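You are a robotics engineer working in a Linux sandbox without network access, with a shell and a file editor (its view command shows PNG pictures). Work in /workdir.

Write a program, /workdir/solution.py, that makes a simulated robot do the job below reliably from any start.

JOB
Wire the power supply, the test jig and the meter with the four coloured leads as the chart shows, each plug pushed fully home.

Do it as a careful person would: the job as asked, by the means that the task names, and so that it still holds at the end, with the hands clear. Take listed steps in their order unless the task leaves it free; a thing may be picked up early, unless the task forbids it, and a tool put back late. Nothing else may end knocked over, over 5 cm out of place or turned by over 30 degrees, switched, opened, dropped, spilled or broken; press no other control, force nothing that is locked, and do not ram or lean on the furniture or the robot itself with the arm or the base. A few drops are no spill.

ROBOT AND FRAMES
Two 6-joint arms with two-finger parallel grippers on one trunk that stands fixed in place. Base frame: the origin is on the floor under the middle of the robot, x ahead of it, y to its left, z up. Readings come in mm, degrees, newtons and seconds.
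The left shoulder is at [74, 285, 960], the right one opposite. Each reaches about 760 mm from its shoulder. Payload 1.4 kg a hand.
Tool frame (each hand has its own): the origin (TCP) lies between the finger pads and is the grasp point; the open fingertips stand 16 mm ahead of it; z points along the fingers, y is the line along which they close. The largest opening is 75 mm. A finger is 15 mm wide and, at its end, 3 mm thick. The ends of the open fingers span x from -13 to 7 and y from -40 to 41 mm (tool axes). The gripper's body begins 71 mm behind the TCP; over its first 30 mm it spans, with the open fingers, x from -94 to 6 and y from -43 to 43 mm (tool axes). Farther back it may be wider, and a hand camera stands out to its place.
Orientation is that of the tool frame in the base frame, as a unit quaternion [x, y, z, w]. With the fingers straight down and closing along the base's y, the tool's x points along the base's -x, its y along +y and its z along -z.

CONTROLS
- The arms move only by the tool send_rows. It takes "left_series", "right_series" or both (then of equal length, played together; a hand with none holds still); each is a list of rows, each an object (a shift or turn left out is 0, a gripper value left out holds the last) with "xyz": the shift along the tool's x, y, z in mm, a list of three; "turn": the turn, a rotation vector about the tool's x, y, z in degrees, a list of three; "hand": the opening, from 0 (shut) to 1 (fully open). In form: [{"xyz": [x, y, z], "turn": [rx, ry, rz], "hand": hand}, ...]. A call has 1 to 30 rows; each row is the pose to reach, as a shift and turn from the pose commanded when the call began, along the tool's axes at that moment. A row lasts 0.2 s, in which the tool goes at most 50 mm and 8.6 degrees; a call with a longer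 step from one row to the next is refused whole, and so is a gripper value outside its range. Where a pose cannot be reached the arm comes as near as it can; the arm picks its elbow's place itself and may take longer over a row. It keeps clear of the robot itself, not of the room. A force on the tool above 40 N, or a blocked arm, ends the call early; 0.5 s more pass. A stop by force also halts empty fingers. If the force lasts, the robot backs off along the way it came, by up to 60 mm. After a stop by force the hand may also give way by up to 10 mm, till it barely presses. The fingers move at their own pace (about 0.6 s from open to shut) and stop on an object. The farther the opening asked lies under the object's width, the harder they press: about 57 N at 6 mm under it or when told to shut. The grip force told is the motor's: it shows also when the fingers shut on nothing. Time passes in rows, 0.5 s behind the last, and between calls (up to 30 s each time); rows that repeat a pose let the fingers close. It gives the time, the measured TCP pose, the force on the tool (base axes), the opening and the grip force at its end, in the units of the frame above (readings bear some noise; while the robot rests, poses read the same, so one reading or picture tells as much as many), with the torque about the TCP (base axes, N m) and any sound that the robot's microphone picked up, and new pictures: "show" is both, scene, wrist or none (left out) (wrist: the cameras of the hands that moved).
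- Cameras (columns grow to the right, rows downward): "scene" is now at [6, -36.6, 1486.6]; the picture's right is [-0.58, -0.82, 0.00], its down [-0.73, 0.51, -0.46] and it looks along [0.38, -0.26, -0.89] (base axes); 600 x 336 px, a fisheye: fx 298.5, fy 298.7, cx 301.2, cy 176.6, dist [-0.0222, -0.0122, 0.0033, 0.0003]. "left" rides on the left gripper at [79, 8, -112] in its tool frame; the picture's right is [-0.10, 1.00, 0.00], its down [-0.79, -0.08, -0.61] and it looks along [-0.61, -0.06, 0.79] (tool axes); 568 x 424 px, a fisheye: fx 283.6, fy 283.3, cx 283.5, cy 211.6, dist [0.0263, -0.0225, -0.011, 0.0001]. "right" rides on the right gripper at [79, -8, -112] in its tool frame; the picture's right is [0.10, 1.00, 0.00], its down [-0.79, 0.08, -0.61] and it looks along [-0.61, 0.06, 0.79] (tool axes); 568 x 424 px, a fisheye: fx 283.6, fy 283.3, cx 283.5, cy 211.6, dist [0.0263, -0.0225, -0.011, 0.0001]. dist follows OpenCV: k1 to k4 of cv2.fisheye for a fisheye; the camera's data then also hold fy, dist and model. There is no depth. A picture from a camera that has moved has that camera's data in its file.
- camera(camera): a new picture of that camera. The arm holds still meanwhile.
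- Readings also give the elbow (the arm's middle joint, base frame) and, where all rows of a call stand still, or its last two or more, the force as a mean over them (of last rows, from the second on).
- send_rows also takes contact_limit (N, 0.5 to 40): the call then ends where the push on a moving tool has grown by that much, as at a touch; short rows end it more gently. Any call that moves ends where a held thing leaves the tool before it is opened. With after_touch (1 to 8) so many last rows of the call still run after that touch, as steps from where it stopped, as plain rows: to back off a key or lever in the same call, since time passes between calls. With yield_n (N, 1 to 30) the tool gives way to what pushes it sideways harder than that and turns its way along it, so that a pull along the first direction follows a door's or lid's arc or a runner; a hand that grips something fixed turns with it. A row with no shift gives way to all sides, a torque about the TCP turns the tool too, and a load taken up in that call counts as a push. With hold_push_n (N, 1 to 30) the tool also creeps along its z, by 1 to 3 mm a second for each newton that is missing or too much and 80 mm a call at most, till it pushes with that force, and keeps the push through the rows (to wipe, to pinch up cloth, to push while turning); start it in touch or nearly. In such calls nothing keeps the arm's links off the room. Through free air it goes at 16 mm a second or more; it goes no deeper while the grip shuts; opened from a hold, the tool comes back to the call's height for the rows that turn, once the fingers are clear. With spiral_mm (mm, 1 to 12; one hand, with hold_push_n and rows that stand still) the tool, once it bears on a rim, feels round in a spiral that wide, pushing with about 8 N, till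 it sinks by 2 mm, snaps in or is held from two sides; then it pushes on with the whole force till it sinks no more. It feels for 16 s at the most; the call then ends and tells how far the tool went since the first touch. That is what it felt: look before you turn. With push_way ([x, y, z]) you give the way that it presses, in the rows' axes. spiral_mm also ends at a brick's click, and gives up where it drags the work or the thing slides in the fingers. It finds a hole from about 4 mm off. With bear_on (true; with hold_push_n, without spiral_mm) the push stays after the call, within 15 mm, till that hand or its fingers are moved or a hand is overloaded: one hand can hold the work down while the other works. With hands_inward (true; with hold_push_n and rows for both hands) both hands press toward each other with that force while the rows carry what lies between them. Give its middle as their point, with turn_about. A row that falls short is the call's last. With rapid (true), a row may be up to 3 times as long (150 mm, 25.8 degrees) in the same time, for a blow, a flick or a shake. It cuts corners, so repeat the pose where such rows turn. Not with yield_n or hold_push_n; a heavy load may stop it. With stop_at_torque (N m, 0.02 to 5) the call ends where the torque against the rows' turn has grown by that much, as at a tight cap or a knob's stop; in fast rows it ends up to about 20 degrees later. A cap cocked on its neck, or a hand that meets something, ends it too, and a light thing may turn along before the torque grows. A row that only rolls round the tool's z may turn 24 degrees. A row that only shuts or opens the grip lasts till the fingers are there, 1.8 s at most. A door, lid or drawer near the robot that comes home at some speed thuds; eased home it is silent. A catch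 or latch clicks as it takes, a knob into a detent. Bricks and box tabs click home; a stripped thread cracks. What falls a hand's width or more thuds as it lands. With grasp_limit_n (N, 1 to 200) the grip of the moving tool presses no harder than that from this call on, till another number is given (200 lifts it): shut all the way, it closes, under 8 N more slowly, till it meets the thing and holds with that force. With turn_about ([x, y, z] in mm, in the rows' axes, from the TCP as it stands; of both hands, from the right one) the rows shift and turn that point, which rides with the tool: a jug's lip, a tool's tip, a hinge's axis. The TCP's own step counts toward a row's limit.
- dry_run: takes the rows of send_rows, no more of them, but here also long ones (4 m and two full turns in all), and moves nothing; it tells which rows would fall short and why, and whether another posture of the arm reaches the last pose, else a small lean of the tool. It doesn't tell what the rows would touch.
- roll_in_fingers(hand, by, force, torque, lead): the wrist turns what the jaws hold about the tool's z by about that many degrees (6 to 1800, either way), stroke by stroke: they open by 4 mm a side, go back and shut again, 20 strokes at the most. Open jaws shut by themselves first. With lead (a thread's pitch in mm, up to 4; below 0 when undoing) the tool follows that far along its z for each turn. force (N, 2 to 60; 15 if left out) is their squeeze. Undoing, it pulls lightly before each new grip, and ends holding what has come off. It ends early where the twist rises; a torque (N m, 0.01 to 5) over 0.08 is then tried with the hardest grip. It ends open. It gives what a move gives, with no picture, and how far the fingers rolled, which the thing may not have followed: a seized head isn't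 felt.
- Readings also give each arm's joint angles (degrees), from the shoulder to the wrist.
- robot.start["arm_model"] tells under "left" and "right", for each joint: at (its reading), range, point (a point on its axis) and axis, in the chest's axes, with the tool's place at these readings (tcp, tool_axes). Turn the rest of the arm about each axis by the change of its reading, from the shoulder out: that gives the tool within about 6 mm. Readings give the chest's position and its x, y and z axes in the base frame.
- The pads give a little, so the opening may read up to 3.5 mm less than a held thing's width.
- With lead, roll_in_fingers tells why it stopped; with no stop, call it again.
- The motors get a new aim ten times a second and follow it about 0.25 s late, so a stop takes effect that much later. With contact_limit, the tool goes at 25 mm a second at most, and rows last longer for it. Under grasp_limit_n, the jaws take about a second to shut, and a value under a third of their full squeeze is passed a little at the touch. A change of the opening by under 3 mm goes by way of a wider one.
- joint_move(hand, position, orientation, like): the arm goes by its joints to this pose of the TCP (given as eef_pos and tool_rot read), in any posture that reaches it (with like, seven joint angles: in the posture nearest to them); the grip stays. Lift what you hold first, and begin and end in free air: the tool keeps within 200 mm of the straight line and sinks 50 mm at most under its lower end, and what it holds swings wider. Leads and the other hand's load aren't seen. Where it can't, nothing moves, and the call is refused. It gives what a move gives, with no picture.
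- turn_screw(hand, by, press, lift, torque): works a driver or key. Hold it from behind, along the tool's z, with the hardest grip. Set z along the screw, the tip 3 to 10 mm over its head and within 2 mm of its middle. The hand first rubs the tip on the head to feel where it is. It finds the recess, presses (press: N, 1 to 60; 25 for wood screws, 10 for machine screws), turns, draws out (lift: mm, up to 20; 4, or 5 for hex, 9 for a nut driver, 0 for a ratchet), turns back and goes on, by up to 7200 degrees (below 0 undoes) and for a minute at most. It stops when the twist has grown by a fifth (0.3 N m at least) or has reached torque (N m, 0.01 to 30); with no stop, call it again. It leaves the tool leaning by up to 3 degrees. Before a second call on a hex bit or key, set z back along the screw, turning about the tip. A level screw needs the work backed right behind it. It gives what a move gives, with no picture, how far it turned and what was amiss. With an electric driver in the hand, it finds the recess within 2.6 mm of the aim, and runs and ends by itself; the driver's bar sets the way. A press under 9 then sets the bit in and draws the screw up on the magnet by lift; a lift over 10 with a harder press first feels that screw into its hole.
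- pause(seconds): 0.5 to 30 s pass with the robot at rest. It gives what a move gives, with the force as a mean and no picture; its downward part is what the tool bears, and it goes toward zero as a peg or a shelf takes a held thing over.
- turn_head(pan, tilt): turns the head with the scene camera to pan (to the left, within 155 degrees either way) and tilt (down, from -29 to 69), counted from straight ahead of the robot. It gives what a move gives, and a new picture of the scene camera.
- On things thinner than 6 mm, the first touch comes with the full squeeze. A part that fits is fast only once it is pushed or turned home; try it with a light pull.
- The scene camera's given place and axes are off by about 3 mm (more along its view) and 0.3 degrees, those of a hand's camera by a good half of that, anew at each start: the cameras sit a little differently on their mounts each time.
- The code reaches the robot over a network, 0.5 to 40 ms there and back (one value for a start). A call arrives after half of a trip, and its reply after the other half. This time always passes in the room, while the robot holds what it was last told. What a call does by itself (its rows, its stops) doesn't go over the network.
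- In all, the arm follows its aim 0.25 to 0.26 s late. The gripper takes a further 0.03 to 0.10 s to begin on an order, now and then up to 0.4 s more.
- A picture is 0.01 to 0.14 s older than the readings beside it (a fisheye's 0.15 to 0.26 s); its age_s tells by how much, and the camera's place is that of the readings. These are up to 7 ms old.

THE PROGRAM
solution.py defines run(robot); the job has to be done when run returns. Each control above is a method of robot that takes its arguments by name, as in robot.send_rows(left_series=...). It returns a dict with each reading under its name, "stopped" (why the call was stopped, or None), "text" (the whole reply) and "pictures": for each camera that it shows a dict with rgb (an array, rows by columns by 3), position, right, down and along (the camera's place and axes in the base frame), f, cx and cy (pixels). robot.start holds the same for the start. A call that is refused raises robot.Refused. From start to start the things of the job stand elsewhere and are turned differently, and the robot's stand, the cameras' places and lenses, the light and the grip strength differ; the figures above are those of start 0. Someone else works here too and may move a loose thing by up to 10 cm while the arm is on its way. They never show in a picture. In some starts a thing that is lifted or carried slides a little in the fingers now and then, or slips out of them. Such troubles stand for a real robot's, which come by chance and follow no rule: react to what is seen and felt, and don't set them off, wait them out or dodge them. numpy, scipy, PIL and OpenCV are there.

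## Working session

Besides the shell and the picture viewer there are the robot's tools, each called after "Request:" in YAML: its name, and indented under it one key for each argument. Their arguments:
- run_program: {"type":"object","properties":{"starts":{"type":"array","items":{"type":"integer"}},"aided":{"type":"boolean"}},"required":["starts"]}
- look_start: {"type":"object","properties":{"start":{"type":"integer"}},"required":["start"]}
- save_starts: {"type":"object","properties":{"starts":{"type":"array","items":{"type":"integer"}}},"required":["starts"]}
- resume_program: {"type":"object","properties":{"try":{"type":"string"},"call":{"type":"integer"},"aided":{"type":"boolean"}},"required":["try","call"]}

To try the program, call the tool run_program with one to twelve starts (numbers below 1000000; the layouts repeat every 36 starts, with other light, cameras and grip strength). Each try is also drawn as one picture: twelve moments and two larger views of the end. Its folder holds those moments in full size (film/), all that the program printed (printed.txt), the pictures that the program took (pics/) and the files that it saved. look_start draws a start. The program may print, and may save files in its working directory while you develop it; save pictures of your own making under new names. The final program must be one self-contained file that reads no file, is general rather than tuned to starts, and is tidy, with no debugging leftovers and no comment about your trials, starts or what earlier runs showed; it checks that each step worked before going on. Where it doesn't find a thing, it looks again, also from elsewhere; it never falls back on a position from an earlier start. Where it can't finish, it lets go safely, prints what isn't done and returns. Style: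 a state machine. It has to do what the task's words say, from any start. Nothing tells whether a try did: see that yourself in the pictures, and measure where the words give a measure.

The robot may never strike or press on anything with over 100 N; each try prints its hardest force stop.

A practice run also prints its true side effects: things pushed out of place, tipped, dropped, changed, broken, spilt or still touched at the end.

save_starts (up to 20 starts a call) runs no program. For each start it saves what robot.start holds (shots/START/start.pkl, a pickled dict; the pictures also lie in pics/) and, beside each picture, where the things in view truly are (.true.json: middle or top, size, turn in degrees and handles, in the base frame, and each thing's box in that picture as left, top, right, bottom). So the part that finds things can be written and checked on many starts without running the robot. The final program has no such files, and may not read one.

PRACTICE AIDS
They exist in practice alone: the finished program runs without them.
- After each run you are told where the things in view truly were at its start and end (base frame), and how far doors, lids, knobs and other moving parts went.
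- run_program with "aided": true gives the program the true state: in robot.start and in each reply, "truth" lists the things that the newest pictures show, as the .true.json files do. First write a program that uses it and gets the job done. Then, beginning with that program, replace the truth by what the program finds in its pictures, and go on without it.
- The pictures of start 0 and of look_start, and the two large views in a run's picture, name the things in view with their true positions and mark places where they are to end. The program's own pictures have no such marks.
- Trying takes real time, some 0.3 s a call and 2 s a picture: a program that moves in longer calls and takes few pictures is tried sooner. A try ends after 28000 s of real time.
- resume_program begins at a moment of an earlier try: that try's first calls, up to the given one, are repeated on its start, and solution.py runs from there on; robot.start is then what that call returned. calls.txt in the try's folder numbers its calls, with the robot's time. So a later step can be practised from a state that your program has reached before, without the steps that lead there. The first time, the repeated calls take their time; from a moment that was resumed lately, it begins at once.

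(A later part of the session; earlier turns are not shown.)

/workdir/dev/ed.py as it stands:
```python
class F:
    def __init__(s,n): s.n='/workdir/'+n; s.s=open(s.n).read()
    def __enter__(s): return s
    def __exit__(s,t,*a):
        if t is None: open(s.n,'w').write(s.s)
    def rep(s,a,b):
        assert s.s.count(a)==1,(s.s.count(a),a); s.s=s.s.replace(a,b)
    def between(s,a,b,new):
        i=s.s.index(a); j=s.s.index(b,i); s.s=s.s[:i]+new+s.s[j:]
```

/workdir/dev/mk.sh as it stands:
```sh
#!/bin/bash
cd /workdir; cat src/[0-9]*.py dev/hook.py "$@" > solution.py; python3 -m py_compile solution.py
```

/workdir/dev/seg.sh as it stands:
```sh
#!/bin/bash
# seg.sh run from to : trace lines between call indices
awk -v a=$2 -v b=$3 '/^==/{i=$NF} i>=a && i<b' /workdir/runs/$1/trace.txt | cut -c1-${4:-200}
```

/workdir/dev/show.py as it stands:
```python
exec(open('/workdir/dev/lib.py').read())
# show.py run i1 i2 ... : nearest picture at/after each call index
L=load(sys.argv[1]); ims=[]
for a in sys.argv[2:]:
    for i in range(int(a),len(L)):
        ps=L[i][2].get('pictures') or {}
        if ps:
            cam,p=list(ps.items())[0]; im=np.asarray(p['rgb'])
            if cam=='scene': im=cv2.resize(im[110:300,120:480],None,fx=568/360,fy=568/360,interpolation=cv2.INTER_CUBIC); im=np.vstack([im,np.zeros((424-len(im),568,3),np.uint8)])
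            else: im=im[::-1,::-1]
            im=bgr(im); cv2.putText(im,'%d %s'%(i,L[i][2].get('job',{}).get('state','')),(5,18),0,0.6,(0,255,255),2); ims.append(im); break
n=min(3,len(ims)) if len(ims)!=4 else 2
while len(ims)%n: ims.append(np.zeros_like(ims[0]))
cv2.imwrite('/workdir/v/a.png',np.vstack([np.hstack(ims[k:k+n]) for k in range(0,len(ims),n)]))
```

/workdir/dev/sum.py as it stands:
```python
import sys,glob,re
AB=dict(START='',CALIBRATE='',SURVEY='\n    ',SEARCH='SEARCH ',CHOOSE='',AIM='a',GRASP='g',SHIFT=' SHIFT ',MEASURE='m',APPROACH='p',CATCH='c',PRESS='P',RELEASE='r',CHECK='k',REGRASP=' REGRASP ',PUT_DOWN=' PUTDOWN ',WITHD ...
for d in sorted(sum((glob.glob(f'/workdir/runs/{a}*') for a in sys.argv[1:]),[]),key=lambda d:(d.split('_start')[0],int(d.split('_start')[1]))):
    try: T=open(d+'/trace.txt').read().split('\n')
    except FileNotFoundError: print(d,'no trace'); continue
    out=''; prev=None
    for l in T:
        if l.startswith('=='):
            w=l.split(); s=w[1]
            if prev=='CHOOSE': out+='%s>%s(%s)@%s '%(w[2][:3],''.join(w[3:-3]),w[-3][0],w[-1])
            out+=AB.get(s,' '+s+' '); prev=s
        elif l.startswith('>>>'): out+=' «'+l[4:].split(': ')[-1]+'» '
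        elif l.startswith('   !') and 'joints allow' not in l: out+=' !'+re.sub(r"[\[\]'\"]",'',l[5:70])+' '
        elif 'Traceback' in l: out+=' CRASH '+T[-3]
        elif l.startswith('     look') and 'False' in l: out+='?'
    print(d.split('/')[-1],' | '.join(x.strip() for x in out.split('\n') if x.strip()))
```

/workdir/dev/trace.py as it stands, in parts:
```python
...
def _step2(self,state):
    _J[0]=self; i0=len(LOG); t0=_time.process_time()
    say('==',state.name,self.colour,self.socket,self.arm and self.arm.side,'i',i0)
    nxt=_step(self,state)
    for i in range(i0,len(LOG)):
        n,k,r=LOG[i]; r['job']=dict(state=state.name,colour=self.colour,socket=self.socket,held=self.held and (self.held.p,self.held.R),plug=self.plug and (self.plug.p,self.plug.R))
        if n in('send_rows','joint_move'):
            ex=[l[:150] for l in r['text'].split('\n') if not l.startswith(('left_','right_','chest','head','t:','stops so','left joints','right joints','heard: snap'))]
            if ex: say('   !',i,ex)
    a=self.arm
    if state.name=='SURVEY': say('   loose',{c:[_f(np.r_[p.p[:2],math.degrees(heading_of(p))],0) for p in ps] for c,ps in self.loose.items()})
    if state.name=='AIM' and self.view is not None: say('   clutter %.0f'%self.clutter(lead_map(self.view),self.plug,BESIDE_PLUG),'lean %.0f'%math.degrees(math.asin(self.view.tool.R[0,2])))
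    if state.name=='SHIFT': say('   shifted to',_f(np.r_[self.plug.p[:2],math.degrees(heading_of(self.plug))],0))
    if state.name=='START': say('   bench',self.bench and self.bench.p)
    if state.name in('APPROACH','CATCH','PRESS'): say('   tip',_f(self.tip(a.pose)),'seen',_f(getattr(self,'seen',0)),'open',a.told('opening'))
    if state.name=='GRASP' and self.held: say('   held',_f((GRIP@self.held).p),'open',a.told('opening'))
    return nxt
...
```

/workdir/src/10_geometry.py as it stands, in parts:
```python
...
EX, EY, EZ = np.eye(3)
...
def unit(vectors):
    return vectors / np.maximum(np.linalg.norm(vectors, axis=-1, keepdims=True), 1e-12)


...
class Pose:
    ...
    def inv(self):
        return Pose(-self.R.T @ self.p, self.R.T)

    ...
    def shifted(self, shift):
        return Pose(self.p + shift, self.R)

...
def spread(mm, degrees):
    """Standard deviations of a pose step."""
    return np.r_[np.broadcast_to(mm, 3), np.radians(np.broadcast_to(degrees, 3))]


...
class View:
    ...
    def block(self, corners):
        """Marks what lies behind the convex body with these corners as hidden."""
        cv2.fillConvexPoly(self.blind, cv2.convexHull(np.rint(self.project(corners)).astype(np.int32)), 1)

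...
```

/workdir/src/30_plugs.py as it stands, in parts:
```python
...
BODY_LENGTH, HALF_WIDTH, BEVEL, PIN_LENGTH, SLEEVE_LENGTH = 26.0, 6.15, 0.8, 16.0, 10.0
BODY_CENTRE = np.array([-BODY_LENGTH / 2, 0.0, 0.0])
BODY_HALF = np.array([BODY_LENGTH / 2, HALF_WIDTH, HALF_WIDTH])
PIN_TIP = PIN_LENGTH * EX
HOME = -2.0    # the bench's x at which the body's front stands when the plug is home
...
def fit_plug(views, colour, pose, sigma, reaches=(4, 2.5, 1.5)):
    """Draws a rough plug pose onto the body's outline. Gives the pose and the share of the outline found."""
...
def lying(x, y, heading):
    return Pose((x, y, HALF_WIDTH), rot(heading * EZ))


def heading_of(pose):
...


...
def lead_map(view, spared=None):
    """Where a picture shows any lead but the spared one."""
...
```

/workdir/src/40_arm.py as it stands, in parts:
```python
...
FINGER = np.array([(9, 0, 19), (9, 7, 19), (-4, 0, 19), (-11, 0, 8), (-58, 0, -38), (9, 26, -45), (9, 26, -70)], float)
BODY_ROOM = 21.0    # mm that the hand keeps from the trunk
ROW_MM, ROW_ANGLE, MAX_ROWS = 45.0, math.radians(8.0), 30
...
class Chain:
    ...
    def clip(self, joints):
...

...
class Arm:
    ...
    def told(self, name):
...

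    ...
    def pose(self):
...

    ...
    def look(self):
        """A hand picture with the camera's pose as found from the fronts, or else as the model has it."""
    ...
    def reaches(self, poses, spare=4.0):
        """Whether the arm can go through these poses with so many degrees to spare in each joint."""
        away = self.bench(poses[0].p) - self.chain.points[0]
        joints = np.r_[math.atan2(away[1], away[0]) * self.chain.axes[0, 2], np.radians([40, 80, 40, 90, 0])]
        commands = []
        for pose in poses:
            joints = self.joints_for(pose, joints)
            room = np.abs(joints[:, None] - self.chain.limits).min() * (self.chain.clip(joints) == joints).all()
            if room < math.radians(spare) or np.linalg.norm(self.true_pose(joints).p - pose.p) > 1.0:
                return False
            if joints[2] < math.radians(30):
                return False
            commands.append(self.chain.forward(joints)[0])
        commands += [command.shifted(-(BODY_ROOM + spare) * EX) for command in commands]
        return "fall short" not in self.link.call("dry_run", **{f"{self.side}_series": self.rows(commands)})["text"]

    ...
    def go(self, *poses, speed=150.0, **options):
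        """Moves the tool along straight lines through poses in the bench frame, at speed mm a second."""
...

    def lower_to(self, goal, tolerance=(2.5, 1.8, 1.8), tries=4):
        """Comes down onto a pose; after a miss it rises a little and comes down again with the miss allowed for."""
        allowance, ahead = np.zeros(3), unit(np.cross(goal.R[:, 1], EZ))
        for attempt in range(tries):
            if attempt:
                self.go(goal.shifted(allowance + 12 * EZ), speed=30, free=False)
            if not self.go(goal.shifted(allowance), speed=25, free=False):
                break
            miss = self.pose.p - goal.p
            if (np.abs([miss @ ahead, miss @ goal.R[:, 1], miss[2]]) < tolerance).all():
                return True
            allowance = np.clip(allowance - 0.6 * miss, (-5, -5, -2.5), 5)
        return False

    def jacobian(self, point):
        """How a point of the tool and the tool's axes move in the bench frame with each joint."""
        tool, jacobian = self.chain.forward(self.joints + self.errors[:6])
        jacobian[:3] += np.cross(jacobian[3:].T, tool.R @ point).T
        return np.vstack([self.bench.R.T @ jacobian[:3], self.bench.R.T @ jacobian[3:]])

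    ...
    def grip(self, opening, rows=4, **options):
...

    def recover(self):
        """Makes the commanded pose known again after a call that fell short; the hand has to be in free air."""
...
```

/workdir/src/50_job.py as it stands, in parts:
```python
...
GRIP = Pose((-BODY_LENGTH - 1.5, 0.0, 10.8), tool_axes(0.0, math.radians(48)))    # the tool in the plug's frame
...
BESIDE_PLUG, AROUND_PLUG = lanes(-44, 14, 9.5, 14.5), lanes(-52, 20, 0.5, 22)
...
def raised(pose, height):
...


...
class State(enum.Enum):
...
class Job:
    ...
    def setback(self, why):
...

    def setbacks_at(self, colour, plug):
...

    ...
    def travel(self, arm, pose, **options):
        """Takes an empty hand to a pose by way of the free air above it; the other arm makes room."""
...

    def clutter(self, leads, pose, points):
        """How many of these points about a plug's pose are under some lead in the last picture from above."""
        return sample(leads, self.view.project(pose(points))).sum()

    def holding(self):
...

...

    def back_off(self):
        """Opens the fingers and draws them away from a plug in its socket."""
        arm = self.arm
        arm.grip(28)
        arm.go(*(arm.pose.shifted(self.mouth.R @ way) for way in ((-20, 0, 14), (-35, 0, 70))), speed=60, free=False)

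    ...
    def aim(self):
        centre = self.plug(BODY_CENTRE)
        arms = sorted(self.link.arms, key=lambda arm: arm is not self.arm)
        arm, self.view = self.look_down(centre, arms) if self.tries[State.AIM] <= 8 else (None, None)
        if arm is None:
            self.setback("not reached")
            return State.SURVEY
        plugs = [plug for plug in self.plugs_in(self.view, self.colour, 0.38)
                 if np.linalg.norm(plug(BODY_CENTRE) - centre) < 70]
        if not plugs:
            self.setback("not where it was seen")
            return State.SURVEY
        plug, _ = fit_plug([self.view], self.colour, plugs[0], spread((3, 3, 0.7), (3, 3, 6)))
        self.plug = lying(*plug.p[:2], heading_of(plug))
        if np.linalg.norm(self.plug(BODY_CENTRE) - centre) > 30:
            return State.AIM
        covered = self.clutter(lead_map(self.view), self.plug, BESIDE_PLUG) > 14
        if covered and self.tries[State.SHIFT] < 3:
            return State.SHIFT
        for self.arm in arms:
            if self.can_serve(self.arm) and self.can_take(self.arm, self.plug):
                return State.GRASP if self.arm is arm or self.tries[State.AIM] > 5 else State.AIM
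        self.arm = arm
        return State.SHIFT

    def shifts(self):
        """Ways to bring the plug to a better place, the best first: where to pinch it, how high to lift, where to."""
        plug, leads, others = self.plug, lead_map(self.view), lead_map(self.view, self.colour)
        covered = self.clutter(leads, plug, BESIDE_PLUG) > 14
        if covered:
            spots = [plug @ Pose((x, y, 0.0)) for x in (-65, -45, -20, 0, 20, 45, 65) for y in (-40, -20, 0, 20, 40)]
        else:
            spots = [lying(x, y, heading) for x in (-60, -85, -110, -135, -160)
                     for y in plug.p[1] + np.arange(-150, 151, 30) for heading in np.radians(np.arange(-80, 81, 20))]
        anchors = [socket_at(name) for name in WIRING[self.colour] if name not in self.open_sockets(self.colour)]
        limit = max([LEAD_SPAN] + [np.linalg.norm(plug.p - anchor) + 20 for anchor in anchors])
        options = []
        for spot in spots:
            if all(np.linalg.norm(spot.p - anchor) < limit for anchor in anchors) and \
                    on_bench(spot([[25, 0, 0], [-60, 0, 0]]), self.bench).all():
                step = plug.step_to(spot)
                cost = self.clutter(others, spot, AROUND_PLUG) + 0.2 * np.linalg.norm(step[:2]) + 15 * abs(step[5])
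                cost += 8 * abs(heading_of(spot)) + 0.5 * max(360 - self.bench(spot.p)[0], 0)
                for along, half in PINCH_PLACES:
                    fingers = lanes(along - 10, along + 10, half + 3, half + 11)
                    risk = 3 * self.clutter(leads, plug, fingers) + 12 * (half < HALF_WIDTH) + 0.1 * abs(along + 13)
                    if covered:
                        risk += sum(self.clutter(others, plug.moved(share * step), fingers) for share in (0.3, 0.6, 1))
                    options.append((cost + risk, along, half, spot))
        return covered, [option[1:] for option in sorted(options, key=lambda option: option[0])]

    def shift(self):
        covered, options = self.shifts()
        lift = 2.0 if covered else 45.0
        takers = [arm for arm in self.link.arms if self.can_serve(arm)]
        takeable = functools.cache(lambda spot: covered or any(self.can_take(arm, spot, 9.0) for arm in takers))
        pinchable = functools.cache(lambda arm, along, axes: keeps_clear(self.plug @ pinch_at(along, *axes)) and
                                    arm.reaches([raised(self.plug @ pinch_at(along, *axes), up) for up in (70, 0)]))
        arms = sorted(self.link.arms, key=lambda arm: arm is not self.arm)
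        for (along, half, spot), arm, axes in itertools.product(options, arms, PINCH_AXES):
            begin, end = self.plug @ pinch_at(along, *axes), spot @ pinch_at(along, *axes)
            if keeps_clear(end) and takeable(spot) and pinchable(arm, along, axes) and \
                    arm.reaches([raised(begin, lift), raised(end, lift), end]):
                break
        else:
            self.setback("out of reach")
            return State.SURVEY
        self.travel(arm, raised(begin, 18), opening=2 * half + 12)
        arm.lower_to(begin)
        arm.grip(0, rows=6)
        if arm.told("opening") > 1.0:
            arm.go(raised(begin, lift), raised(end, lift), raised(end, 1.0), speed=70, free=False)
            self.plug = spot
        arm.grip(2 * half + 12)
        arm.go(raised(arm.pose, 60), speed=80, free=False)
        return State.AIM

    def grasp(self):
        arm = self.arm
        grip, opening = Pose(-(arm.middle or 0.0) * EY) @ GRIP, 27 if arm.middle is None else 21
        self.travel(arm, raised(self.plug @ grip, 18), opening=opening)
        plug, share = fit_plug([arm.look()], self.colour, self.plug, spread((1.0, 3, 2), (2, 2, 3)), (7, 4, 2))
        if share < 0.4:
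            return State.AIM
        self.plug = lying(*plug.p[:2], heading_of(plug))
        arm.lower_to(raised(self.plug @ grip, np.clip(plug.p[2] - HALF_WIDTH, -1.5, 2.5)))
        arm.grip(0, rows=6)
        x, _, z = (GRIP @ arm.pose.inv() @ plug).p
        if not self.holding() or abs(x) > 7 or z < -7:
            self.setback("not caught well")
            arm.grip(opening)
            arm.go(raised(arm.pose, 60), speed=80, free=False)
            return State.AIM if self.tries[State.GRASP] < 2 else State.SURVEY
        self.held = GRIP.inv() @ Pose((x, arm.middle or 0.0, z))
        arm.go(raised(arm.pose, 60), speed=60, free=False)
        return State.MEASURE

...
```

```bash
cd /workdir && cat > /tmp/e.py <<'E'
exec(open('/workdir/dev/ed.py').read())
with F('src/40_arm.py') as f:
    f.rep("""            if joints[2] < math.radians(30):
""","""            if joints[2] < LEAST_ELBOW:
""")
    f.rep("BODY_ROOM = 21.0 ","LEAST_ELBOW = math.radians(40)    # a straighter arm is not where its readings say\nBODY_ROOM = 21.0 ")
with F('src/30_plugs.py') as f:
    f.rep("PIN_TIP = ","BODY_BOUNDS = BODY_CENTRE + (BODY_HALF + 1.5) * list(itertools.product((-1, 1), repeat=3))\nPIN_TIP = ")
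with F('src/50_job.py') as f:
    f.rep('''    def clutter(self, leads, pose, points):
''','''    def leads(self, spared=None):
        return lead_map(self.view, spared) * (self.view.blind == 0)

    def clutter(self, leads, pose, points):
''')
    f.rep("""        covered = self.clutter(lead_map(self.view), self.plug, BESIDE_PLUG) > 14
        if covered and""","""        self.view.block(self.plug(BODY_BOUNDS))
        covered = self.clutter(self.leads(), self.plug, BESIDE_PLUG) > 14
        if covered and""")
    f.rep("self.plug, lead_map(self.view), lead_map(self.view, self.colour)","self.plug, self.leads(), self.leads(self.colour)")
    f.rep("""        self.travel(arm, raised(begin, 18), opening=2 * half + 12)
        arm.lower_to(begin)
        arm.grip(0, rows=6)
        if arm.told("opening") > 1.0:
            arm.go(raised(begin, lift), raised(end, lift), raised(end, 1.0), speed=70, free=False)
            self.plug = spot
        arm.grip(2 * half + 12)
        arm.go(raised(arm.pose, 60), speed=80, free=False)
        return State.AIM
""","""        opening = 2 * half + 12
        if not (self.travel(arm, raised(begin, 18), opening=opening) and arm.lower_to(begin)):
            return self.give_up(arm, opening, "the way down is blocked")
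        arm.grip(0, rows=6)
        if arm.told("opening") > 1.0:
            arm.go(raised(begin, lift), raised(end, lift), raised(end, 1.0), speed=70, free=False)
            self.plug = spot
        self.let_go(arm, opening)
        return State.AIM
""")
    f.between("        self.travel(arm, raised(self.plug @ grip, 18), opening=opening)","        self.held = GRIP.inv()","""        if not self.travel(arm, raised(self.plug @ grip, 18), opening=opening):
            return self.give_up(arm, opening, "the way to it is blocked")
        plug, share = fit_plug([arm.look()], self.colour, self.plug, spread((1.0, 3, 2), (2, 2, 3)), (7, 4, 2))
        if share < 0.4:
            return State.AIM
        self.plug = lying(*plug.p[:2], heading_of(plug))
        if not arm.lower_to(raised(self.plug @ grip, np.clip(plug.p[2] - HALF_WIDTH, -1.5, 2.5))):
            return self.give_up(arm, opening, "the way down is blocked")
        arm.grip(0, rows=6)
        x, _, z = (GRIP @ arm.pose.inv() @ plug).p
        if not self.holding() or abs(x) > 7 or z < -7:
            return self.give_up(arm, opening, "not caught well")
""")
    f.rep('''    def back_off(self):
''','''    def let_go(self, arm, opening):
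        arm.grip(opening)
        arm.go(raised(arm.pose, 60), speed=80, free=False)
        arm.recover()

    def give_up(self, arm, opening, why):
        """Ends a failed try at a lying plug."""
        self.setback(why)
        self.let_go(arm, opening)
        return State.AIM if self.setbacks_at(self.colour, self.plug) % 2 else State.SURVEY

    def back_off(self):
''')
with F('src/40_arm.py') as f:
    f.between("    def lower_to(self","    def jacobian(",'''    def lower_to(self, goal, tolerance=(2.5, 1.8, 1.8), tries=4):
        """Comes down onto a pose; after a miss it rises a little and comes down again with the miss allowed for."""
        allowance, ahead = np.zeros(3), unit(np.cross(goal.R[:, 1], EZ))
        for attempt in range(tries):
            if attempt:
                self.go(goal.shifted(allowance + 12 * EZ), speed=30, free=False)
            if not self.go(goal.shifted(allowance), speed=25, free=False):
                return False
            miss = self.pose.p - goal.p
            excess = (np.abs([miss @ ahead, miss @ goal.R[:, 1], miss[2]]) / tolerance).max()
            if excess < 1:
                break
            allowance = np.clip(allowance - 0.6 * miss, (-5, -5, -2.5), 5)
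        return excess < 2.5

''')
with F('dev/trace.py') as f:
    f.rep("self.clutter(lead_map(self.view),self.plug,BESIDE_PLUG)","self.clutter(self.leads(),self.plug,BESIDE_PLUG)")
E
python3 /tmp/e.py && dev/mk.sh dev/trace.py && rm -rf runs/00[0-9]_*/log.pkl
```

```text
(no output)
```

Request:
run_program:
  starts: [3,7,8,9,10,11,12,13]
  aided: true

```text
start 3: the program ran to its end; ended at 726 s after 406 calls; force stops 0; side effects: none; picture: runs/026_start3/film.png
truly, at the start (base frame, mm): black test lead middle [368.0, 188.0, 744.0]; black plug middle [486.0, 254.0, 746.0], turned -95.0 degrees; black plug middle [473.0, 105.0, 746.0], turned -95.0 degrees; red test lead middle [324.0, 72.0, 743.0]; red plug middle [417.0, 169.0, 746.0], turned -78.0 degrees; red plug middle [449.0, 23.0, 746.0], turned -78.0 degrees; blue test lead middle [340.0, -121.0, 743.0]; blue plug middle [431.0, -23.0, 746.0], turned -77.0 degrees; blue plug middle [466.0, -169.0, 746.0], turned -77.0 degrees; yellow test lead middle [296.0, -306.0, 743.0]; yellow plug middle [382.0, -202.0, 746.0], turned -74.0 degrees; yellow plug middle [424.0, -346.0, 746.0], turned -74.0 degrees
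truly, at the end (base frame, mm): black test lead middle [417.0, 187.0, 761.0]; black plug middle [523.0, 275.0, 785.0], turned -90.0 degrees; black plug middle [523.0, 100.0, 785.0], turned -90.0 degrees; red test lead middle [417.0, 140.0, 762.0]; red plug middle [523.0, 220.0, 785.0], turned -90.0 degrees; red plug middle [523.0, 50.0, 785.0], turned -90.0 degrees; blue test lead middle [429.0, -201.0, 758.0]; blue plug middle [523.0, -100.0, 785.0], turned -90.0 degrees; blue plug middle [523.0, -330.0, 785.0], turned -90.0 degrees; yellow test lead middle [425.0, -121.0, 760.0]; yellow plug middle [523.0, 0.0, 785.0], turned -90.0 degrees; yellow plug middle [523.0, -220.0, 785.0], turned -90.0 degrees; carton of cable ties middle [545.0, 545.0, 760.0], turned -93.0 degrees; carton of crimps middle [545.0, 460.0, 760.0], turned -91.0 degrees; spool of grey wire middle [545.0, -545.0, 763.0], turned -90.0 degrees; spool of purple wire middle [545.0, -460.0, 763.0], turned -90.0 degrees

start 7: the program ran to its end; ended at 792 s after 446 calls; force stops 0; side effects: none; picture: runs/026_start7/film.png
truly, at the start (base frame, mm): black test lead middle [283.0, 316.0, 743.0]; black plug middle [346.0, 435.0, 746.0], turned -62.0 degrees; black plug middle [417.0, 303.0, 746.0], turned -62.0 degrees; red test lead middle [241.0, 111.0, 744.0]; red plug middle [335.0, 211.0, 746.0], turned -78.0 degrees; red plug middle [365.0, 63.0, 746.0], turned -75.0 degrees; blue test lead middle [244.0, 96.0, 743.0]; blue plug middle [377.0, 117.0, 746.0], turned -117.0 degrees; blue plug middle [312.0, -19.0, 746.0], turned -116.0 degrees; yellow test lead middle [301.0, -192.0, 743.0]; yellow plug middle [435.0, -189.0, 746.0], turned -123.0 degrees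; yellow plug middle [353.0, -315.0, 746.0], turned -123.0 degrees
truly, at the end (base frame, mm): black test lead middle [367.0, 238.0, 761.0]; black plug middle [473.0, 325.0, 785.0], turned -90.0 degrees; black plug middle [473.0, 150.0, 785.0], turned -90.0 degrees; red test lead middle [368.0, 184.0, 758.0]; red plug middle [473.0, 270.0, 785.0], turned -90.0 degrees; red plug middle [473.0, 100.0, 785.0], turned -90.0 degrees; blue test lead middle [377.0, -160.0, 762.0]; blue plug middle [473.0, -280.0, 785.0], turned -90.0 degrees; blue plug middle [473.0, -50.0, 785.0], turned -90.0 degrees; yellow test lead middle [376.0, -70.0, 760.0]; yellow plug middle [473.0, 50.0, 785.0], turned -90.0 degrees; yellow plug middle [473.0, -170.0, 785.0], turned -90.0 degrees; carton of crimps middle [495.0, 510.0, 760.0], turned -91.0 degrees; spool of grey wire middle [495.0, -495.0, 763.0], turned -90.0 degrees; carton of cable ties middle [495.0, 595.0, 760.0], turned -93.0 degrees; spool of purple wire middle [495.0, -410.0, 763.0], turned -90.0 degrees
yellow plug for VOLT: the way down is blocked

start 8: the program ran to its end; ended at 671 s after 409 calls; force stops 0; side effects: none; picture: runs/026_start8/film.png
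truly, at the start (base frame, mm): black test lead middle [305.0, 256.0, 743.0]; black plug middle [378.0, 369.0, 746.0], turned -67.0 degrees; black plug middle [438.0, 231.0, 746.0], turned -67.0 degrees; red test lead middle [291.0, 28.0, 744.0]; red plug middle [417.0, 73.0, 746.0], turned -104.0 degrees; red plug middle [380.0, -73.0, 746.0], turned -104.0 degrees; blue test lead middle [333.0, -100.0, 744.0]; blue plug middle [456.0, -43.0, 746.0], turned -100.0 degrees; blue plug middle [429.0, -191.0, 746.0], turned -95.0 degrees; yellow test lead middle [339.0, -245.0, 743.0]; yellow plug middle [418.0, -135.0, 746.0], turned -69.0 degrees; yellow plug middle [470.0, -276.0, 746.0], turned -70.0 degrees
truly, at the end (base frame, mm): black test lead middle [417.0, 187.0, 761.0]; black plug middle [523.0, 275.0, 785.0], turned -90.0 degrees; black plug middle [523.0, 100.0, 785.0], turned -90.0 degrees; red test lead middle [416.0, 139.0, 763.0]; red plug middle [523.0, 220.0, 785.0], turned -90.0 degrees; red plug middle [523.0, 50.0, 785.0], turned -90.0 degrees; blue test lead middle [426.0, -200.0, 760.0]; blue plug middle [523.0, -100.0, 785.0], turned -90.0 degrees; blue plug middle [523.0, -330.0, 785.0], turned -91.0 degrees; yellow test lead middle [426.0, -124.0, 759.0]; yellow plug middle [523.0, 0.0, 785.0], turned -90.0 degrees; yellow plug middle [523.0, -220.0, 785.0], turned -90.0 degrees; spool of grey wire middle [545.0, -545.0, 763.0], turned -90.0 degrees; spool of purple wire middle [545.0, -460.0, 763.0], turned -90.0 degrees; carton of cable ties middle [545.0, 545.0, 760.0], turned -93.0 degrees; carton of crimps middle [545.0, 460.0, 760.0], turned -91.0 degrees

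start 9: the program ran to its end; ended at 675 s after 375 calls; force stops 0; side effects: none; picture: runs/026_start9/film.png
truly, at the start (base frame, mm): black test lead middle [369.0, 344.0, 743.0]; black plug middle [494.0, 393.0, 746.0], turned -103.0 degrees; black plug middle [461.0, 246.0, 746.0], turned -103.0 degrees; red test lead middle [303.0, 113.0, 744.0]; red plug middle [411.0, 193.0, 746.0], turned -87.0 degrees; red plug middle [418.0, 43.0, 746.0], turned -87.0 degrees; blue test lead middle [351.0, 20.0, 743.0]; blue plug middle [485.0, 24.0, 746.0], turned -123.0 degrees; blue plug middle [404.0, -103.0, 746.0], turned -123.0 degrees; yellow test lead middle [343.0, -245.0, 743.0]; yellow plug middle [473.0, -212.0, 746.0], turned -110.0 degrees; yellow plug middle [422.0, -353.0, 746.0], turned -110.0 degrees
truly, at the end (base frame, mm): black test lead middle [416.0, 187.0, 761.0]; black plug middle [523.0, 275.0, 785.0], turned -90.0 degrees; black plug middle [523.0, 100.0, 785.0], turned -90.0 degrees; red test lead middle [417.0, 142.0, 762.0]; red plug middle [523.0, 220.0, 785.0], turned -90.0 degrees; red plug middle [523.0, 50.0, 785.0], turned -90.0 degrees; blue test lead middle [424.0, -213.0, 759.0]; blue plug middle [523.0, -100.0, 785.0], turned -90.0 degrees; blue plug middle [523.0, -330.0, 785.0], turned -90.0 degrees; yellow test lead middle [423.0, -115.0, 759.0]; yellow plug middle [523.0, 0.0, 785.0], turned -90.0 degrees; yellow plug middle [523.0, -220.0, 785.0], turned -90.0 degrees; spool of grey wire middle [545.0, -545.0, 763.0], turned -90.0 degrees; spool of purple wire middle [545.0, -460.0, 763.0], turned -90.0 degrees; carton of cable ties middle [545.0, 545.0, 760.0], turned -93.0 degrees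; carton of crimps middle [545.0, 460.0, 760.0], turned -91.0 degrees

start 10: the program ran to its end; ended at 904 s after 521 calls; force stops 0; side effects: none; picture: runs/026_start10/film.png
truly, at the start (base frame, mm): black test lead middle [339.0, 222.0, 743.0]; black plug middle [425.0, 326.0, 746.0], turned -74.0 degrees; black plug middle [467.0, 182.0, 746.0], turned -72.0 degrees; red test lead middle [316.0, 133.0, 744.0]; red plug middle [387.0, 245.0, 746.0], turned -67.0 degrees; red plug middle [450.0, 108.0, 746.0], turned -67.0 degrees; blue test lead middle [274.0, -1.0, 743.0]; blue plug middle [343.0, 115.0, 747.0], turned -65.0 degrees; blue plug middle [406.0, -21.0, 746.0], turned -65.0 degrees; yellow test lead middle [330.0, -204.0, 743.0]; yellow plug middle [464.0, -207.0, 746.0], turned -125.0 degrees; yellow plug middle [378.0, -330.0, 746.0], turned -125.0 degrees
truly, at the end (base frame, mm): black test lead middle [417.0, 235.0, 759.0]; black plug middle [523.0, 325.0, 785.0], turned -90.0 degrees; black plug middle [523.0, 150.0, 785.0], turned -90.0 degrees; red test lead middle [417.0, 169.0, 761.0]; red plug middle [523.0, 269.0, 785.0], turned -89.0 degrees; red plug middle [523.0, 99.0, 785.0], turned -89.0 degrees; blue test lead middle [428.0, -148.0, 759.0]; blue plug middle [523.0, -50.0, 785.0], turned -90.0 degrees; blue plug middle [523.0, -280.0, 785.0], turned -90.0 degrees; yellow test lead middle [427.0, -73.0, 759.0]; yellow plug middle [523.0, 50.0, 785.0], turned -90.0 degrees; yellow plug middle [523.0, -170.0, 785.0], turned -90.0 degrees; carton of crimps middle [545.0, 510.0, 760.0], turned -91.0 degrees; spool of grey wire middle [545.0, -495.0, 763.0], turned -90.0 degrees; carton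 of cable ties middle [545.0, 595.0, 760.0], turned -93.0 degrees; spool of purple wire middle [545.0, -410.0, 763.0], turned -90.0 degrees
blue plug for C: not reached

start 11: the program ran to its end; ended at 647 s after 364 calls; force stops 0; side effects: none; picture: runs/026_start11/film.png
truly, at the start (base frame, mm): black test lead middle [356.0, 283.0, 743.0]; black plug middle [445.0, 383.0, 746.0], turned -75.0 degrees; black plug middle [483.0, 238.0, 746.0], turned -75.0 degrees; red test lead middle [360.0, 85.0, 744.0]; red plug middle [465.0, 168.0, 746.0], turned -86.0 degrees; red plug middle [476.0, 18.0, 746.0], turned -86.0 degrees; blue test lead middle [334.0, 65.0, 743.0]; blue plug middle [468.0, 67.0, 746.0], turned -123.0 degrees; blue plug middle [386.0, -59.0, 746.0], turned -123.0 degrees; yellow test lead middle [284.0, -136.0, 743.0]; yellow plug middle [419.0, -136.0, 746.0], turned -124.0 degrees; yellow plug middle [335.0, -260.0, 746.0], turned -124.0 degrees
truly, at the end (base frame, mm): black test lead middle [417.0, 187.0, 761.0]; black plug middle [523.0, 275.0, 785.0], turned -90.0 degrees; black plug middle [523.0, 100.0, 785.0], turned -90.0 degrees; red test lead middle [418.0, 140.0, 759.0]; red plug middle [523.0, 220.0, 785.0], turned -90.0 degrees; red plug middle [523.0, 50.0, 785.0], turned -90.0 degrees; blue test lead middle [424.0, -214.0, 759.0]; blue plug middle [523.0, -100.0, 785.0], turned -90.0 degrees; blue plug middle [523.0, -330.0, 785.0], turned -90.0 degrees; yellow test lead middle [422.0, -110.0, 761.0]; yellow plug middle [523.0, 0.0, 785.0], turned -90.0 degrees; yellow plug middle [523.0, -220.0, 785.0], turned -90.0 degrees; spool of grey wire middle [545.0, -545.0, 763.0],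 turned -90.0 degrees; carton of cable ties middle [545.0, 545.0, 760.0], turned -93.0 degrees; spool of purple wire middle [545.0, -460.0, 763.0], turned -90.0 degrees; carton of crimps middle [545.0, 460.0, 760.0], turned -91.0 degrees

start 12: the program ran to its end; ended at 1132 s after 695 calls; force stops 1, the hardest at 44 N; side effects: none; picture: runs/026_start12/film.png
truly, at the start (base frame, mm): black test lead middle [290.0, 398.0, 743.0]; black plug middle [393.0, 475.0, 746.0], turned -87.0 degrees; black plug middle [410.0, 327.0, 746.0], turned -92.0 degrees; red test lead middle [275.0, 226.0, 743.0]; red plug middle [409.0, 265.0, 746.0], turned -101.0 degrees; red plug middle [356.0, 126.0, 746.0], turned -109.0 degrees; blue test lead middle [302.0, -13.0, 743.0]; blue plug middle [428.0, 35.0, 746.0], turned -103.0 degrees; blue plug middle [394.0, -111.0, 746.0], turned -103.0 degrees; yellow test lead middle [235.0, -317.0, 743.0]; yellow plug middle [300.0, -199.0, 746.0], turned -63.0 degrees; yellow plug middle [368.0, -333.0, 746.0], turned -63.0 degrees
truly, at the end (base frame, mm): black test lead middle [369.0, 230.0, 761.0]; black plug middle [473.0, 325.0, 785.0], turned -90.0 degrees; black plug middle [473.0, 150.0, 785.0], turned -90.0 degrees; red test lead middle [371.0, 206.0, 761.0]; red plug middle [473.0, 270.0, 785.0], turned -90.0 degrees; red plug middle [473.0, 100.0, 785.0], turned -90.0 degrees; blue test lead middle [374.0, -163.0, 759.0]; blue plug middle [473.0, -50.0, 785.0], turned -90.0 degrees; blue plug middle [473.0, -280.0, 785.0], turned -90.0 degrees; yellow test lead middle [372.0, -59.0, 761.0]; yellow plug middle [473.0, 50.0, 785.0], turned -90.0 degrees; yellow plug middle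 [473.0, -170.0, 785.0], turned -90.0 degrees; carton of crimps middle [495.0, 510.0, 760.0], turned -91.0 degrees; spool of grey wire middle [495.0, -495.0, 763.0], turned -90.0 degrees; carton of cable ties middle [495.0, 595.0, 760.0], turned -93.0 degrees; spool of purple wire middle [495.0, -410.0, 763.0], turned -90.0 degrees
black plug for IN -: the hole was not found
black plug for IN -: the hole was not found

start 13: the program ran to its end; ended at 731 s after 410 calls; force stops 0; side effects: none; picture: runs/026_start13/film.png
truly, at the start (base frame, mm): black test lead middle [277.0, 253.0, 743.0]; black plug middle [409.0, 279.0, 746.0], turned -113.0 degrees; black plug middle [351.0, 141.0, 746.0], turned -113.0 degrees; red test lead middle [336.0, -113.0, 743.0]; red plug middle [435.0, -22.0, 746.0], turned -81.0 degrees; red plug middle [458.0, -171.0, 746.0], turned -81.0 degrees; blue test lead middle [336.0, -148.0, 744.0]; blue plug middle [464.0, -100.0, 746.0], turned -101.0 degrees; blue plug middle [427.0, -245.0, 746.0], turned -105.0 degrees; yellow test lead middle [346.0, -452.0, 743.0]; yellow plug middle [425.0, -343.0, 746.0], turned -70.0 degrees; yellow plug middle [477.0, -484.0, 746.0], turned -70.0 degrees
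truly, at the end (base frame, mm): black test lead middle [417.0, 88.0, 761.0]; black plug middle [523.0, 175.0, 785.0], turned -90.0 degrees; black plug middle [523.0, 0.0, 785.0], turned -90.0 degrees; red test lead middle [417.0, 25.0, 761.0]; red plug middle [523.0, 119.0, 785.0], turned -88.0 degrees; red plug middle [523.0, -51.0, 785.0], turned -89.0 degrees; blue test lead middle [430.0, -281.0, 767.0]; blue plug middle [523.0, -198.0, 789.0], turned -92.0 degrees; blue plug middle [522.0, -424.0, 787.0], turned -105.0 degrees; yellow test lead middle [421.0, -227.0, 751.0]; yellow plug middle [523.0, -100.0, 785.0], turned -90.0 degrees; yellow plug middle [494.0, -395.0, 746.0], turned -139.0 degrees; spool of purple wire middle [545.0, -560.0, 763.0], turned -90.0 degrees; carton of cable ties middle [545.0, 445.0, 760.0], turned -93.0 degrees; spool of grey wire middle [545.0, -645.0, 763.0], turned -90.0 degrees
yellow plug for VOLT: out of reach
yellow plug for VOLT: out of reach
yellow plug for VOLT: out of reach
yellow plug for VOLT: out of reach
yellow plug for VOLT: out of reach
yellow plug for VOLT: out of reach
yellow plug for VOLT: out of reach
yellow plug for VOLT: out of reach
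Not done: the yellow lead is not home in VOLT.
```

```bash
cd /workdir; python3 dev/sum.py 026
```

```text
026_start3 bla>0V(l)@21 agmpcPrk | bla>IN-(l)@55 agmppcPrk | red>24V(l)@92 agmpcPrk | red>IN+(l)@130 agmppcPrk | blu>COM(r)@167 agmpcPrk | blu>C(r)@201 agmppcPWpcPWmppcPrk | yel>A(r)@282 a SHIFT agmppppcPrk | yel>VOLT(r)@338 agmpcPrk | I F
026_start7 bla>IN-(l)@21 agmpppcWpcPrk | bla>0V(l)@67 agmpcPrk | red>24V(l)@103 a SHIFT agmppcPrk | red>IN+(l)@156 agmppcPrk | blu>C(r)@194 a SHIFT agmpppcPrk | blu>COM(r)@258 a SHIFT agmpppcPrk | yel>A(r)@315 agmppcPrk | yel>VOLT(r)@353 ag «the way down is blocked» agmpppcPrk | I F
026_start8 bla>IN-(l)@21 agmppcPrk | bla>0V(l)@60 agmppcPrk | red>24V(l)@100 agmpcPrk | red>IN+(r)@134 aaaaaagmpppcPrk | blu>COM(r)@223 agmpcPrk | blu>C(r)@257 agmppcPrk | yel>VOLT(r)@294 agmpcPrk | yel>A(r)@329 a SHIFT aagmpcPrk | I F
026_start9 bla>IN-(l)@21 agmppcPrk | bla>0V(l)@58 agmpcPrk | red>24V(l)@92 agmppcPrk | red>IN+(l)@131 a SHIFT agmpppcPrk | blu>COM(r)@190 agmppcPrk | blu>C(r)@226 agmppcPrk | yel>A(r)@263 agmpcPrk | SEARCH yel>VOLT(r)@301 a SHIFT agmpcPrk | I F
026_start10 bla>IN-(l)@21 agmpppcPrk | bla>0V(l)@61 agmpcPrk | red>IN+(l)@97 agmppcPrk | red>24V(l)@134 a SHIFT agmppcPrk | blu>COM(r)@182 agmpcPrk | blu>C(l)@215 a SHIFT a SHIFT a SHIFT a SHIFT a SHIFT a SHIFT a SHIFT a SHIFT a «not reached» | blu>C(r)@351 agmpppcPrk | yel>A(r)@392 agmpppcPrk | yel>VOLT(r)@433 a SHIFT ag?mppcPrk | I F
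026_start11 bla>IN-(l)@21 agmppcPrk | bla>0V(l)@58 agmpppcPrk | red>24V(l)@98 agmpcPrk | red>IN+(l)@132 agmppcPrk | blu>COM(r)@169 agmppppcPrk | blu>C(r)@211 agmpppcPrk | yel>A(r)@251 a SHIFT agmppcPrk | yel>VOLT(r)@303 agmpcPrk | I F
026_start12 bla>IN-(l)@21 agmppcWpcPWmpppcWpcWmppcPWppcWmppcPWppcW «the hole was not found»  PUTDOWN  !126 left hand out of reach, approached as far as the arm can: r | bla>IN-(l)@132 agmppcWpcWmpcWppcWmpcWpppcWmpcWpcW «the hole was not found»  PUTDOWN  !210 stopped in row 12 (left hand): the force on the tool passed | bla>0V(l)@217 agmpcPr !243 left hand out of reach, approached as far as the arm can: r k | bla>IN-(l)@251 agmpcPrk | red>24V(l)@288 agmpppcPr !324 left hand out of reach, approached as far as the arm can: r k | red>IN+(l)@333 agmpcPrk | blu>COM(r)@370 agmpcPrk | blu>C(r)@407 agmppppcPrk | yel>A(r)@453 a SHIFT agmpcPrk | yel>VOLT(r)@581 a SHIFT a SHIFT a SHIFT agmppcPrk | I F
026_start13 bla>IN-(l)@21 agmpppcPWpcPrk | bla>0V(l)@73 agmpppcWpcWmppppcPrk | red>24V(l)@138 agmppcPrk | red>IN+(r)@176 agmppcPrk | blu>COM(r)@213 agmpcPrk | blu>C(r)@247 a SHIFT agmpppcPrk | yel>A(r)@307 agm !319 heard: pop pcPrk | yel>VOLT(r)@343 a SHIFT  «out of reach» | yel>VOLT(r)@350 a SHIFT  «out of reach» | yel>VOLT(r)@357 a SHIFT  «out of reach» | yel>VOLT(r)@364 a SHIFT  «out of reach» | SEARCH yel>VOLT(r)@374 a SHIFT  «out of reach» | SEARCH yel>VOLT(r)@384 a SHIFT  «out of reach» | SEARCH yel>VOLT(r)@394 a SHIFT  «out of reach» | SEARCH yel>VOLT(r)@404 a SHIFT  «out of reach» | SEARCH  F «the yellow lead is not home in VOLT.»
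```

View /workdir/runs/026_start13/film.png

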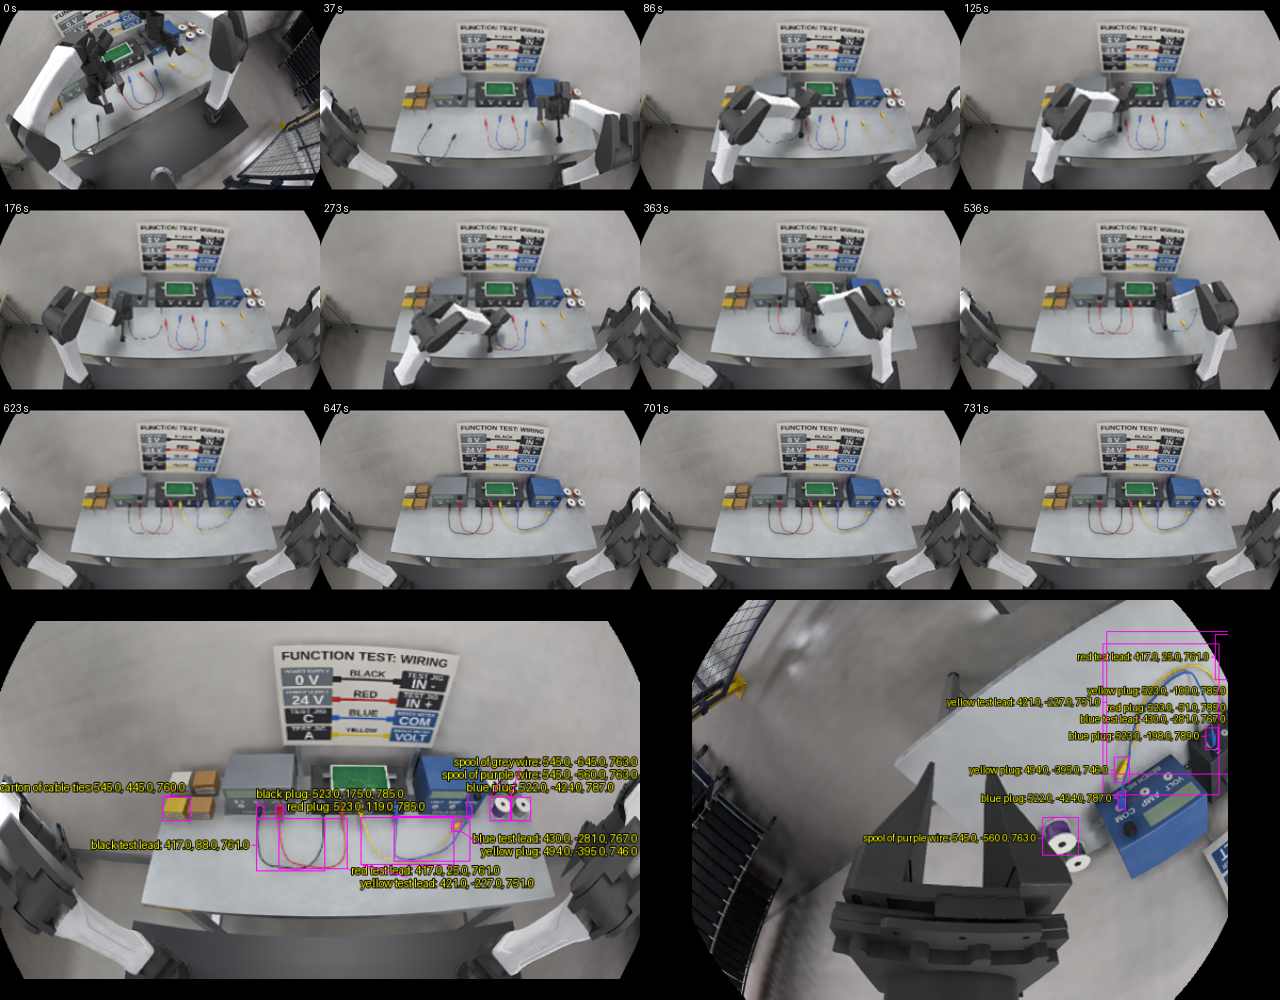

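```bash
cd /workdir && dev/seg.sh 026_start13 244 352; python3 dev/show.py 026_start13 249 262 309 312 317 321 337 345 341
```

```text
== SURVEY blue COM right i 244
   find blue 0.46[-108 50 82] 0.20[-112 -249 -83] 0.12[-113 -21 -90]
   find yellow 0.45[-47 -383 15] 0.31[-97 -242 15]
   loose {'blue': ['[-108 50 82]'], 'yellow': ['[-47 -383 15]', '[-97 -242 15]']}
== CHOOSE blue COM right i 247
== AIM blue C right i 247
     look 249 True [-0.1 -0.0 -0.2 -0.1 0.2 -0.1] 
   find blue 0.65[-108 53 82] 0.26[-106 -247 -75] 0.23[-114 -23 68] 0.21[-99 -265 -67] 0.21[-125 -16 -105]
   fit_plug blue [-108.8 52.8 6.0] hd 82 d [-0.3 0.7 -0.1] [-4.5 1.2 -0.8] share 0.84 loc True
   clutter 43 lean -0
== SHIFT blue C right i 250
   lower True 1 [1.0 0.2 0.2]
   shifted to [-118 -12 82]
== AIM blue C right i 259
     look 261 True [0.8 0.2 -0.3 -0.0 -0.2 0.1] 
   find blue 0.67[-110 -10 68] 0.21[-72 -387 -150] 0.21[-167 -257 -83] 0.20[-144 -91 53] 0.19[-128 -71 45]
   fit_plug blue [-110.3 -10.6 6.6] hd 67 d [-0.7 0.4 0.4] [-0.9 4.1 -0.2] share 0.95 loc True
   clutter 0 lean -7
== GRASP blue C right i 264
     look 265 True [2.1 -0.8 0.3 -0.0 -0.2 -0.1] 
   fit_plug blue [-107.2 -5.7 5.1] hd 68 d [5.7 -1.0 -1.0] [0.5 -1.6 0.8] share 1.00 loc True
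   lower True 5 [0.5 0.2 -0.3]
   held [-0.4 -0.1 0.4] open 11.9
== MEASURE blue C right i 273
     look 275 True [-1.3 0.6 0.3 0.1 0.1 0.2] tip [-100.8 1.9 7.4]
   fit_held blue tip [-0.0 0.7 0.5] pitch -2.4 [0.14 0.22 0.16 0.14] [0.0 0.0 -1.3 -1.2] loc True
     look 277 True [-0.7 0.2 -0.1 0.1 -0.0 0.1] tip [-36.6 0.4 -1.0]
== APPROACH blue C right i 278
     look 280 True [0.1 0.3 0.9 0.1 -0.2 -0.0] tip [-3.5 1.5 2.5]
   tip [-3.5 1.3 1.8] seen [-3.5 1.5 2.5] open 11.9
== APPROACH blue C right i 281
     look 283 True [-0.2 0.1 0.5 0.1 -0.1 0.0] tip [-3.6 0.9 2.2]
   tip [-3.5 0.9 1.8] seen [-3.6 0.9 2.2] open 11.9
== APPROACH blue C right i 284
     look 286 True [0.2 -0.3 0.3 -0.0 -0.1 -0.0] tip [-4.5 -0.1 0.9]
   tip [-4.7 0.1 0.7] seen [-4.5 -0.1 0.9] open 11.9
== CATCH blue C right i 287
   tip [6.8 -0.9 0.2] seen [-4.5 -0.1 0.9] open 11.9
== PRESS blue C right i 288
     F 3 True [10.0 -0.1 1.1] 
     F 6 True [14.0 0.3 1.1] 
     F 8 True [17.7 0.4 1.3] 
     F 10 True [19.4 0.1 1.5] 
     F 12 True [20.3 -0.1 2.0] 
     F 14 True [21.6 -0.2 2.5] 
     F 16 True [22.5 -0.3 2.9] 
     F 18 True [25.2 -0.7 3.2] 
     F 20 True [27.4 -0.9 3.8] snap
     F 10.0 True [25.2 -1.0 1.1] 
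     F 2.0 True [23.5 -1.0 0.7] 
   tip [23.5 -1.0 0.7] seen [-4.5 -0.1 0.9] open 11.9
== RELEASE blue C right i 299
== CHECK blue C right i 301
     look 303 True [-0.7 -0.4 -0.1 0.0 0.3 -0.1] 
   gap C 0.1 True
== SURVEY blue C right i 304
   find yellow 0.45[-47 -383 15] 0.41[-98 -242 15]
   loose {'yellow': ['[-47 -383 15]', '[-98 -242 15]']}
== CHOOSE blue C right i 307
== AIM yellow A right i 307
     look 309 True [0.3 -0.8 -0.8 -0.0 -0.1 -0.0] 
   find yellow 0.66[-48 -380 23] 0.53[-99 -239 23] 0.22[-151 -264 7] 0.16[-109 -410 -150] 0.15[-129 -400 -173]
   fit_plug yellow [-99.2 -238.9 6.4] hd 21 d [-0.0 0.5 0.3] [3.6 2.0 -1.8] share 0.98 loc True
   clutter 0 lean -7
== GRASP yellow A right i 312
     look 313 True [0.8 0.7 -0.1 0.0 -0.0 0.0] 
   fit_plug yellow [-98.4 -238.6 6.4] hd 22 d [0.9 0.0 0.2] [2.3 -0.6 1.5] share 0.87 loc True
   lower True 3 [1.0 -0.5 -0.3]
   held [-1.2 0.7 -0.1] open 11.6
== MEASURE yellow A right i 319
     look 320 True [-0.6 0.5 0.4 -0.2 -0.0 0.1] tip [-99.5 -1.2 9.2]
   fit_held yellow tip [-0.0 -0.7 0.5] pitch -0.6 [0.13 0.08 0.10 0.12] [-0.0 -0.1 -1.0 -0.7] loc True
     look 322 True [0.0 -0.3 0.2 -0.0 -0.1 -0.1] tip [-35.6 -0.6 0.5]
   ! 319 ['heard: pop']
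== APPROACH yellow A right i 323
     look 325 True [-0.0 -0.0 0.4 0.0 -0.2 -0.0] tip [-3.7 -0.2 1.8]
   tip [-3.6 -0.1 1.5] seen [-3.7 -0.2 1.8] open 11.6
== CATCH yellow A right i 326
   tip [4.0 -0.0 0.2] seen [-3.7 -0.2 1.8] open 11.6
== PRESS yellow A right i 327
     F 3 True [6.4 -0.2 0.7] 
     F 6 True [10.1 -0.7 1.4] 
     F 8 True [12.6 -0.9 1.9] 
     F 10 True [13.8 -1.2 2.1] 
     F 12 True [15.2 -1.4 3.0] 
     F 14 True [18.1 -1.9 3.0] snap
     F 10.0 True [18.2 -1.4 2.0] 
     F 2.0 True [17.3 -1.7 0.9] 
   tip [17.3 -1.7 0.9] seen [-3.7 -0.2 1.8] open 11.6
== RELEASE yellow A right i 335
== CHECK yellow A right i 337
     look 339 True [-0.4 -0.4 -0.1 0.0 0.3 -0.1] 
   gap A 0.1 True
== SURVEY yellow A right i 340
   find yellow 0.45[-33 -307 -53]
   loose {'yellow': ['[-33 -307 -53]']}
== CHOOSE yellow A right i 343
== AIM yellow VOLT right i 343
     look 345 True [-0.8 -0.3 -1.4 0.1 0.3 -0.1] 
   find yellow 0.61[-33 -302 -45] 0.27[-135 -202 -67] 0.27[-148 -144 90] 0.23[-124 -227 150] 0.20[-85 -257 142]
   fit_plug yellow [-33.2 -303.3 6.7] hd -48 d [1.2 -1.1 0.5] [1.0 5.0 -2.6] share 0.91 loc True
   clutter 161 lean 0
== SHIFT yellow VOLT right i 346
>>> yellow plug for VOLT: out of reach
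   shifted to [-33 -303 -48]
== SURVEY yellow VOLT right i 347
   find yellow 0.45[-33 -307 -53]
   loose {'yellow': ['[-33 -307 -53]']}
== CHOOSE yellow VOLT right i 350
== AIM yellow VOLT right i 350
     look 352 True [-0.7 -0.8 -0.8 0.0 0.2 -0.1] 
   find yellow 0.64[-33 -302 -45] 0.27[-148 -145 90] 0.27[-136 -200 -67] 0.25[-123 -230 158] 0.20[-82 -260 142]
   fit_plug yellow [-33.1 -303.3 6.6] hd -48 d [0.6 -1.4 0.5] [1.0 4.7 -2.6] share 0.88 loc True
   clutter 169 lean 0
```

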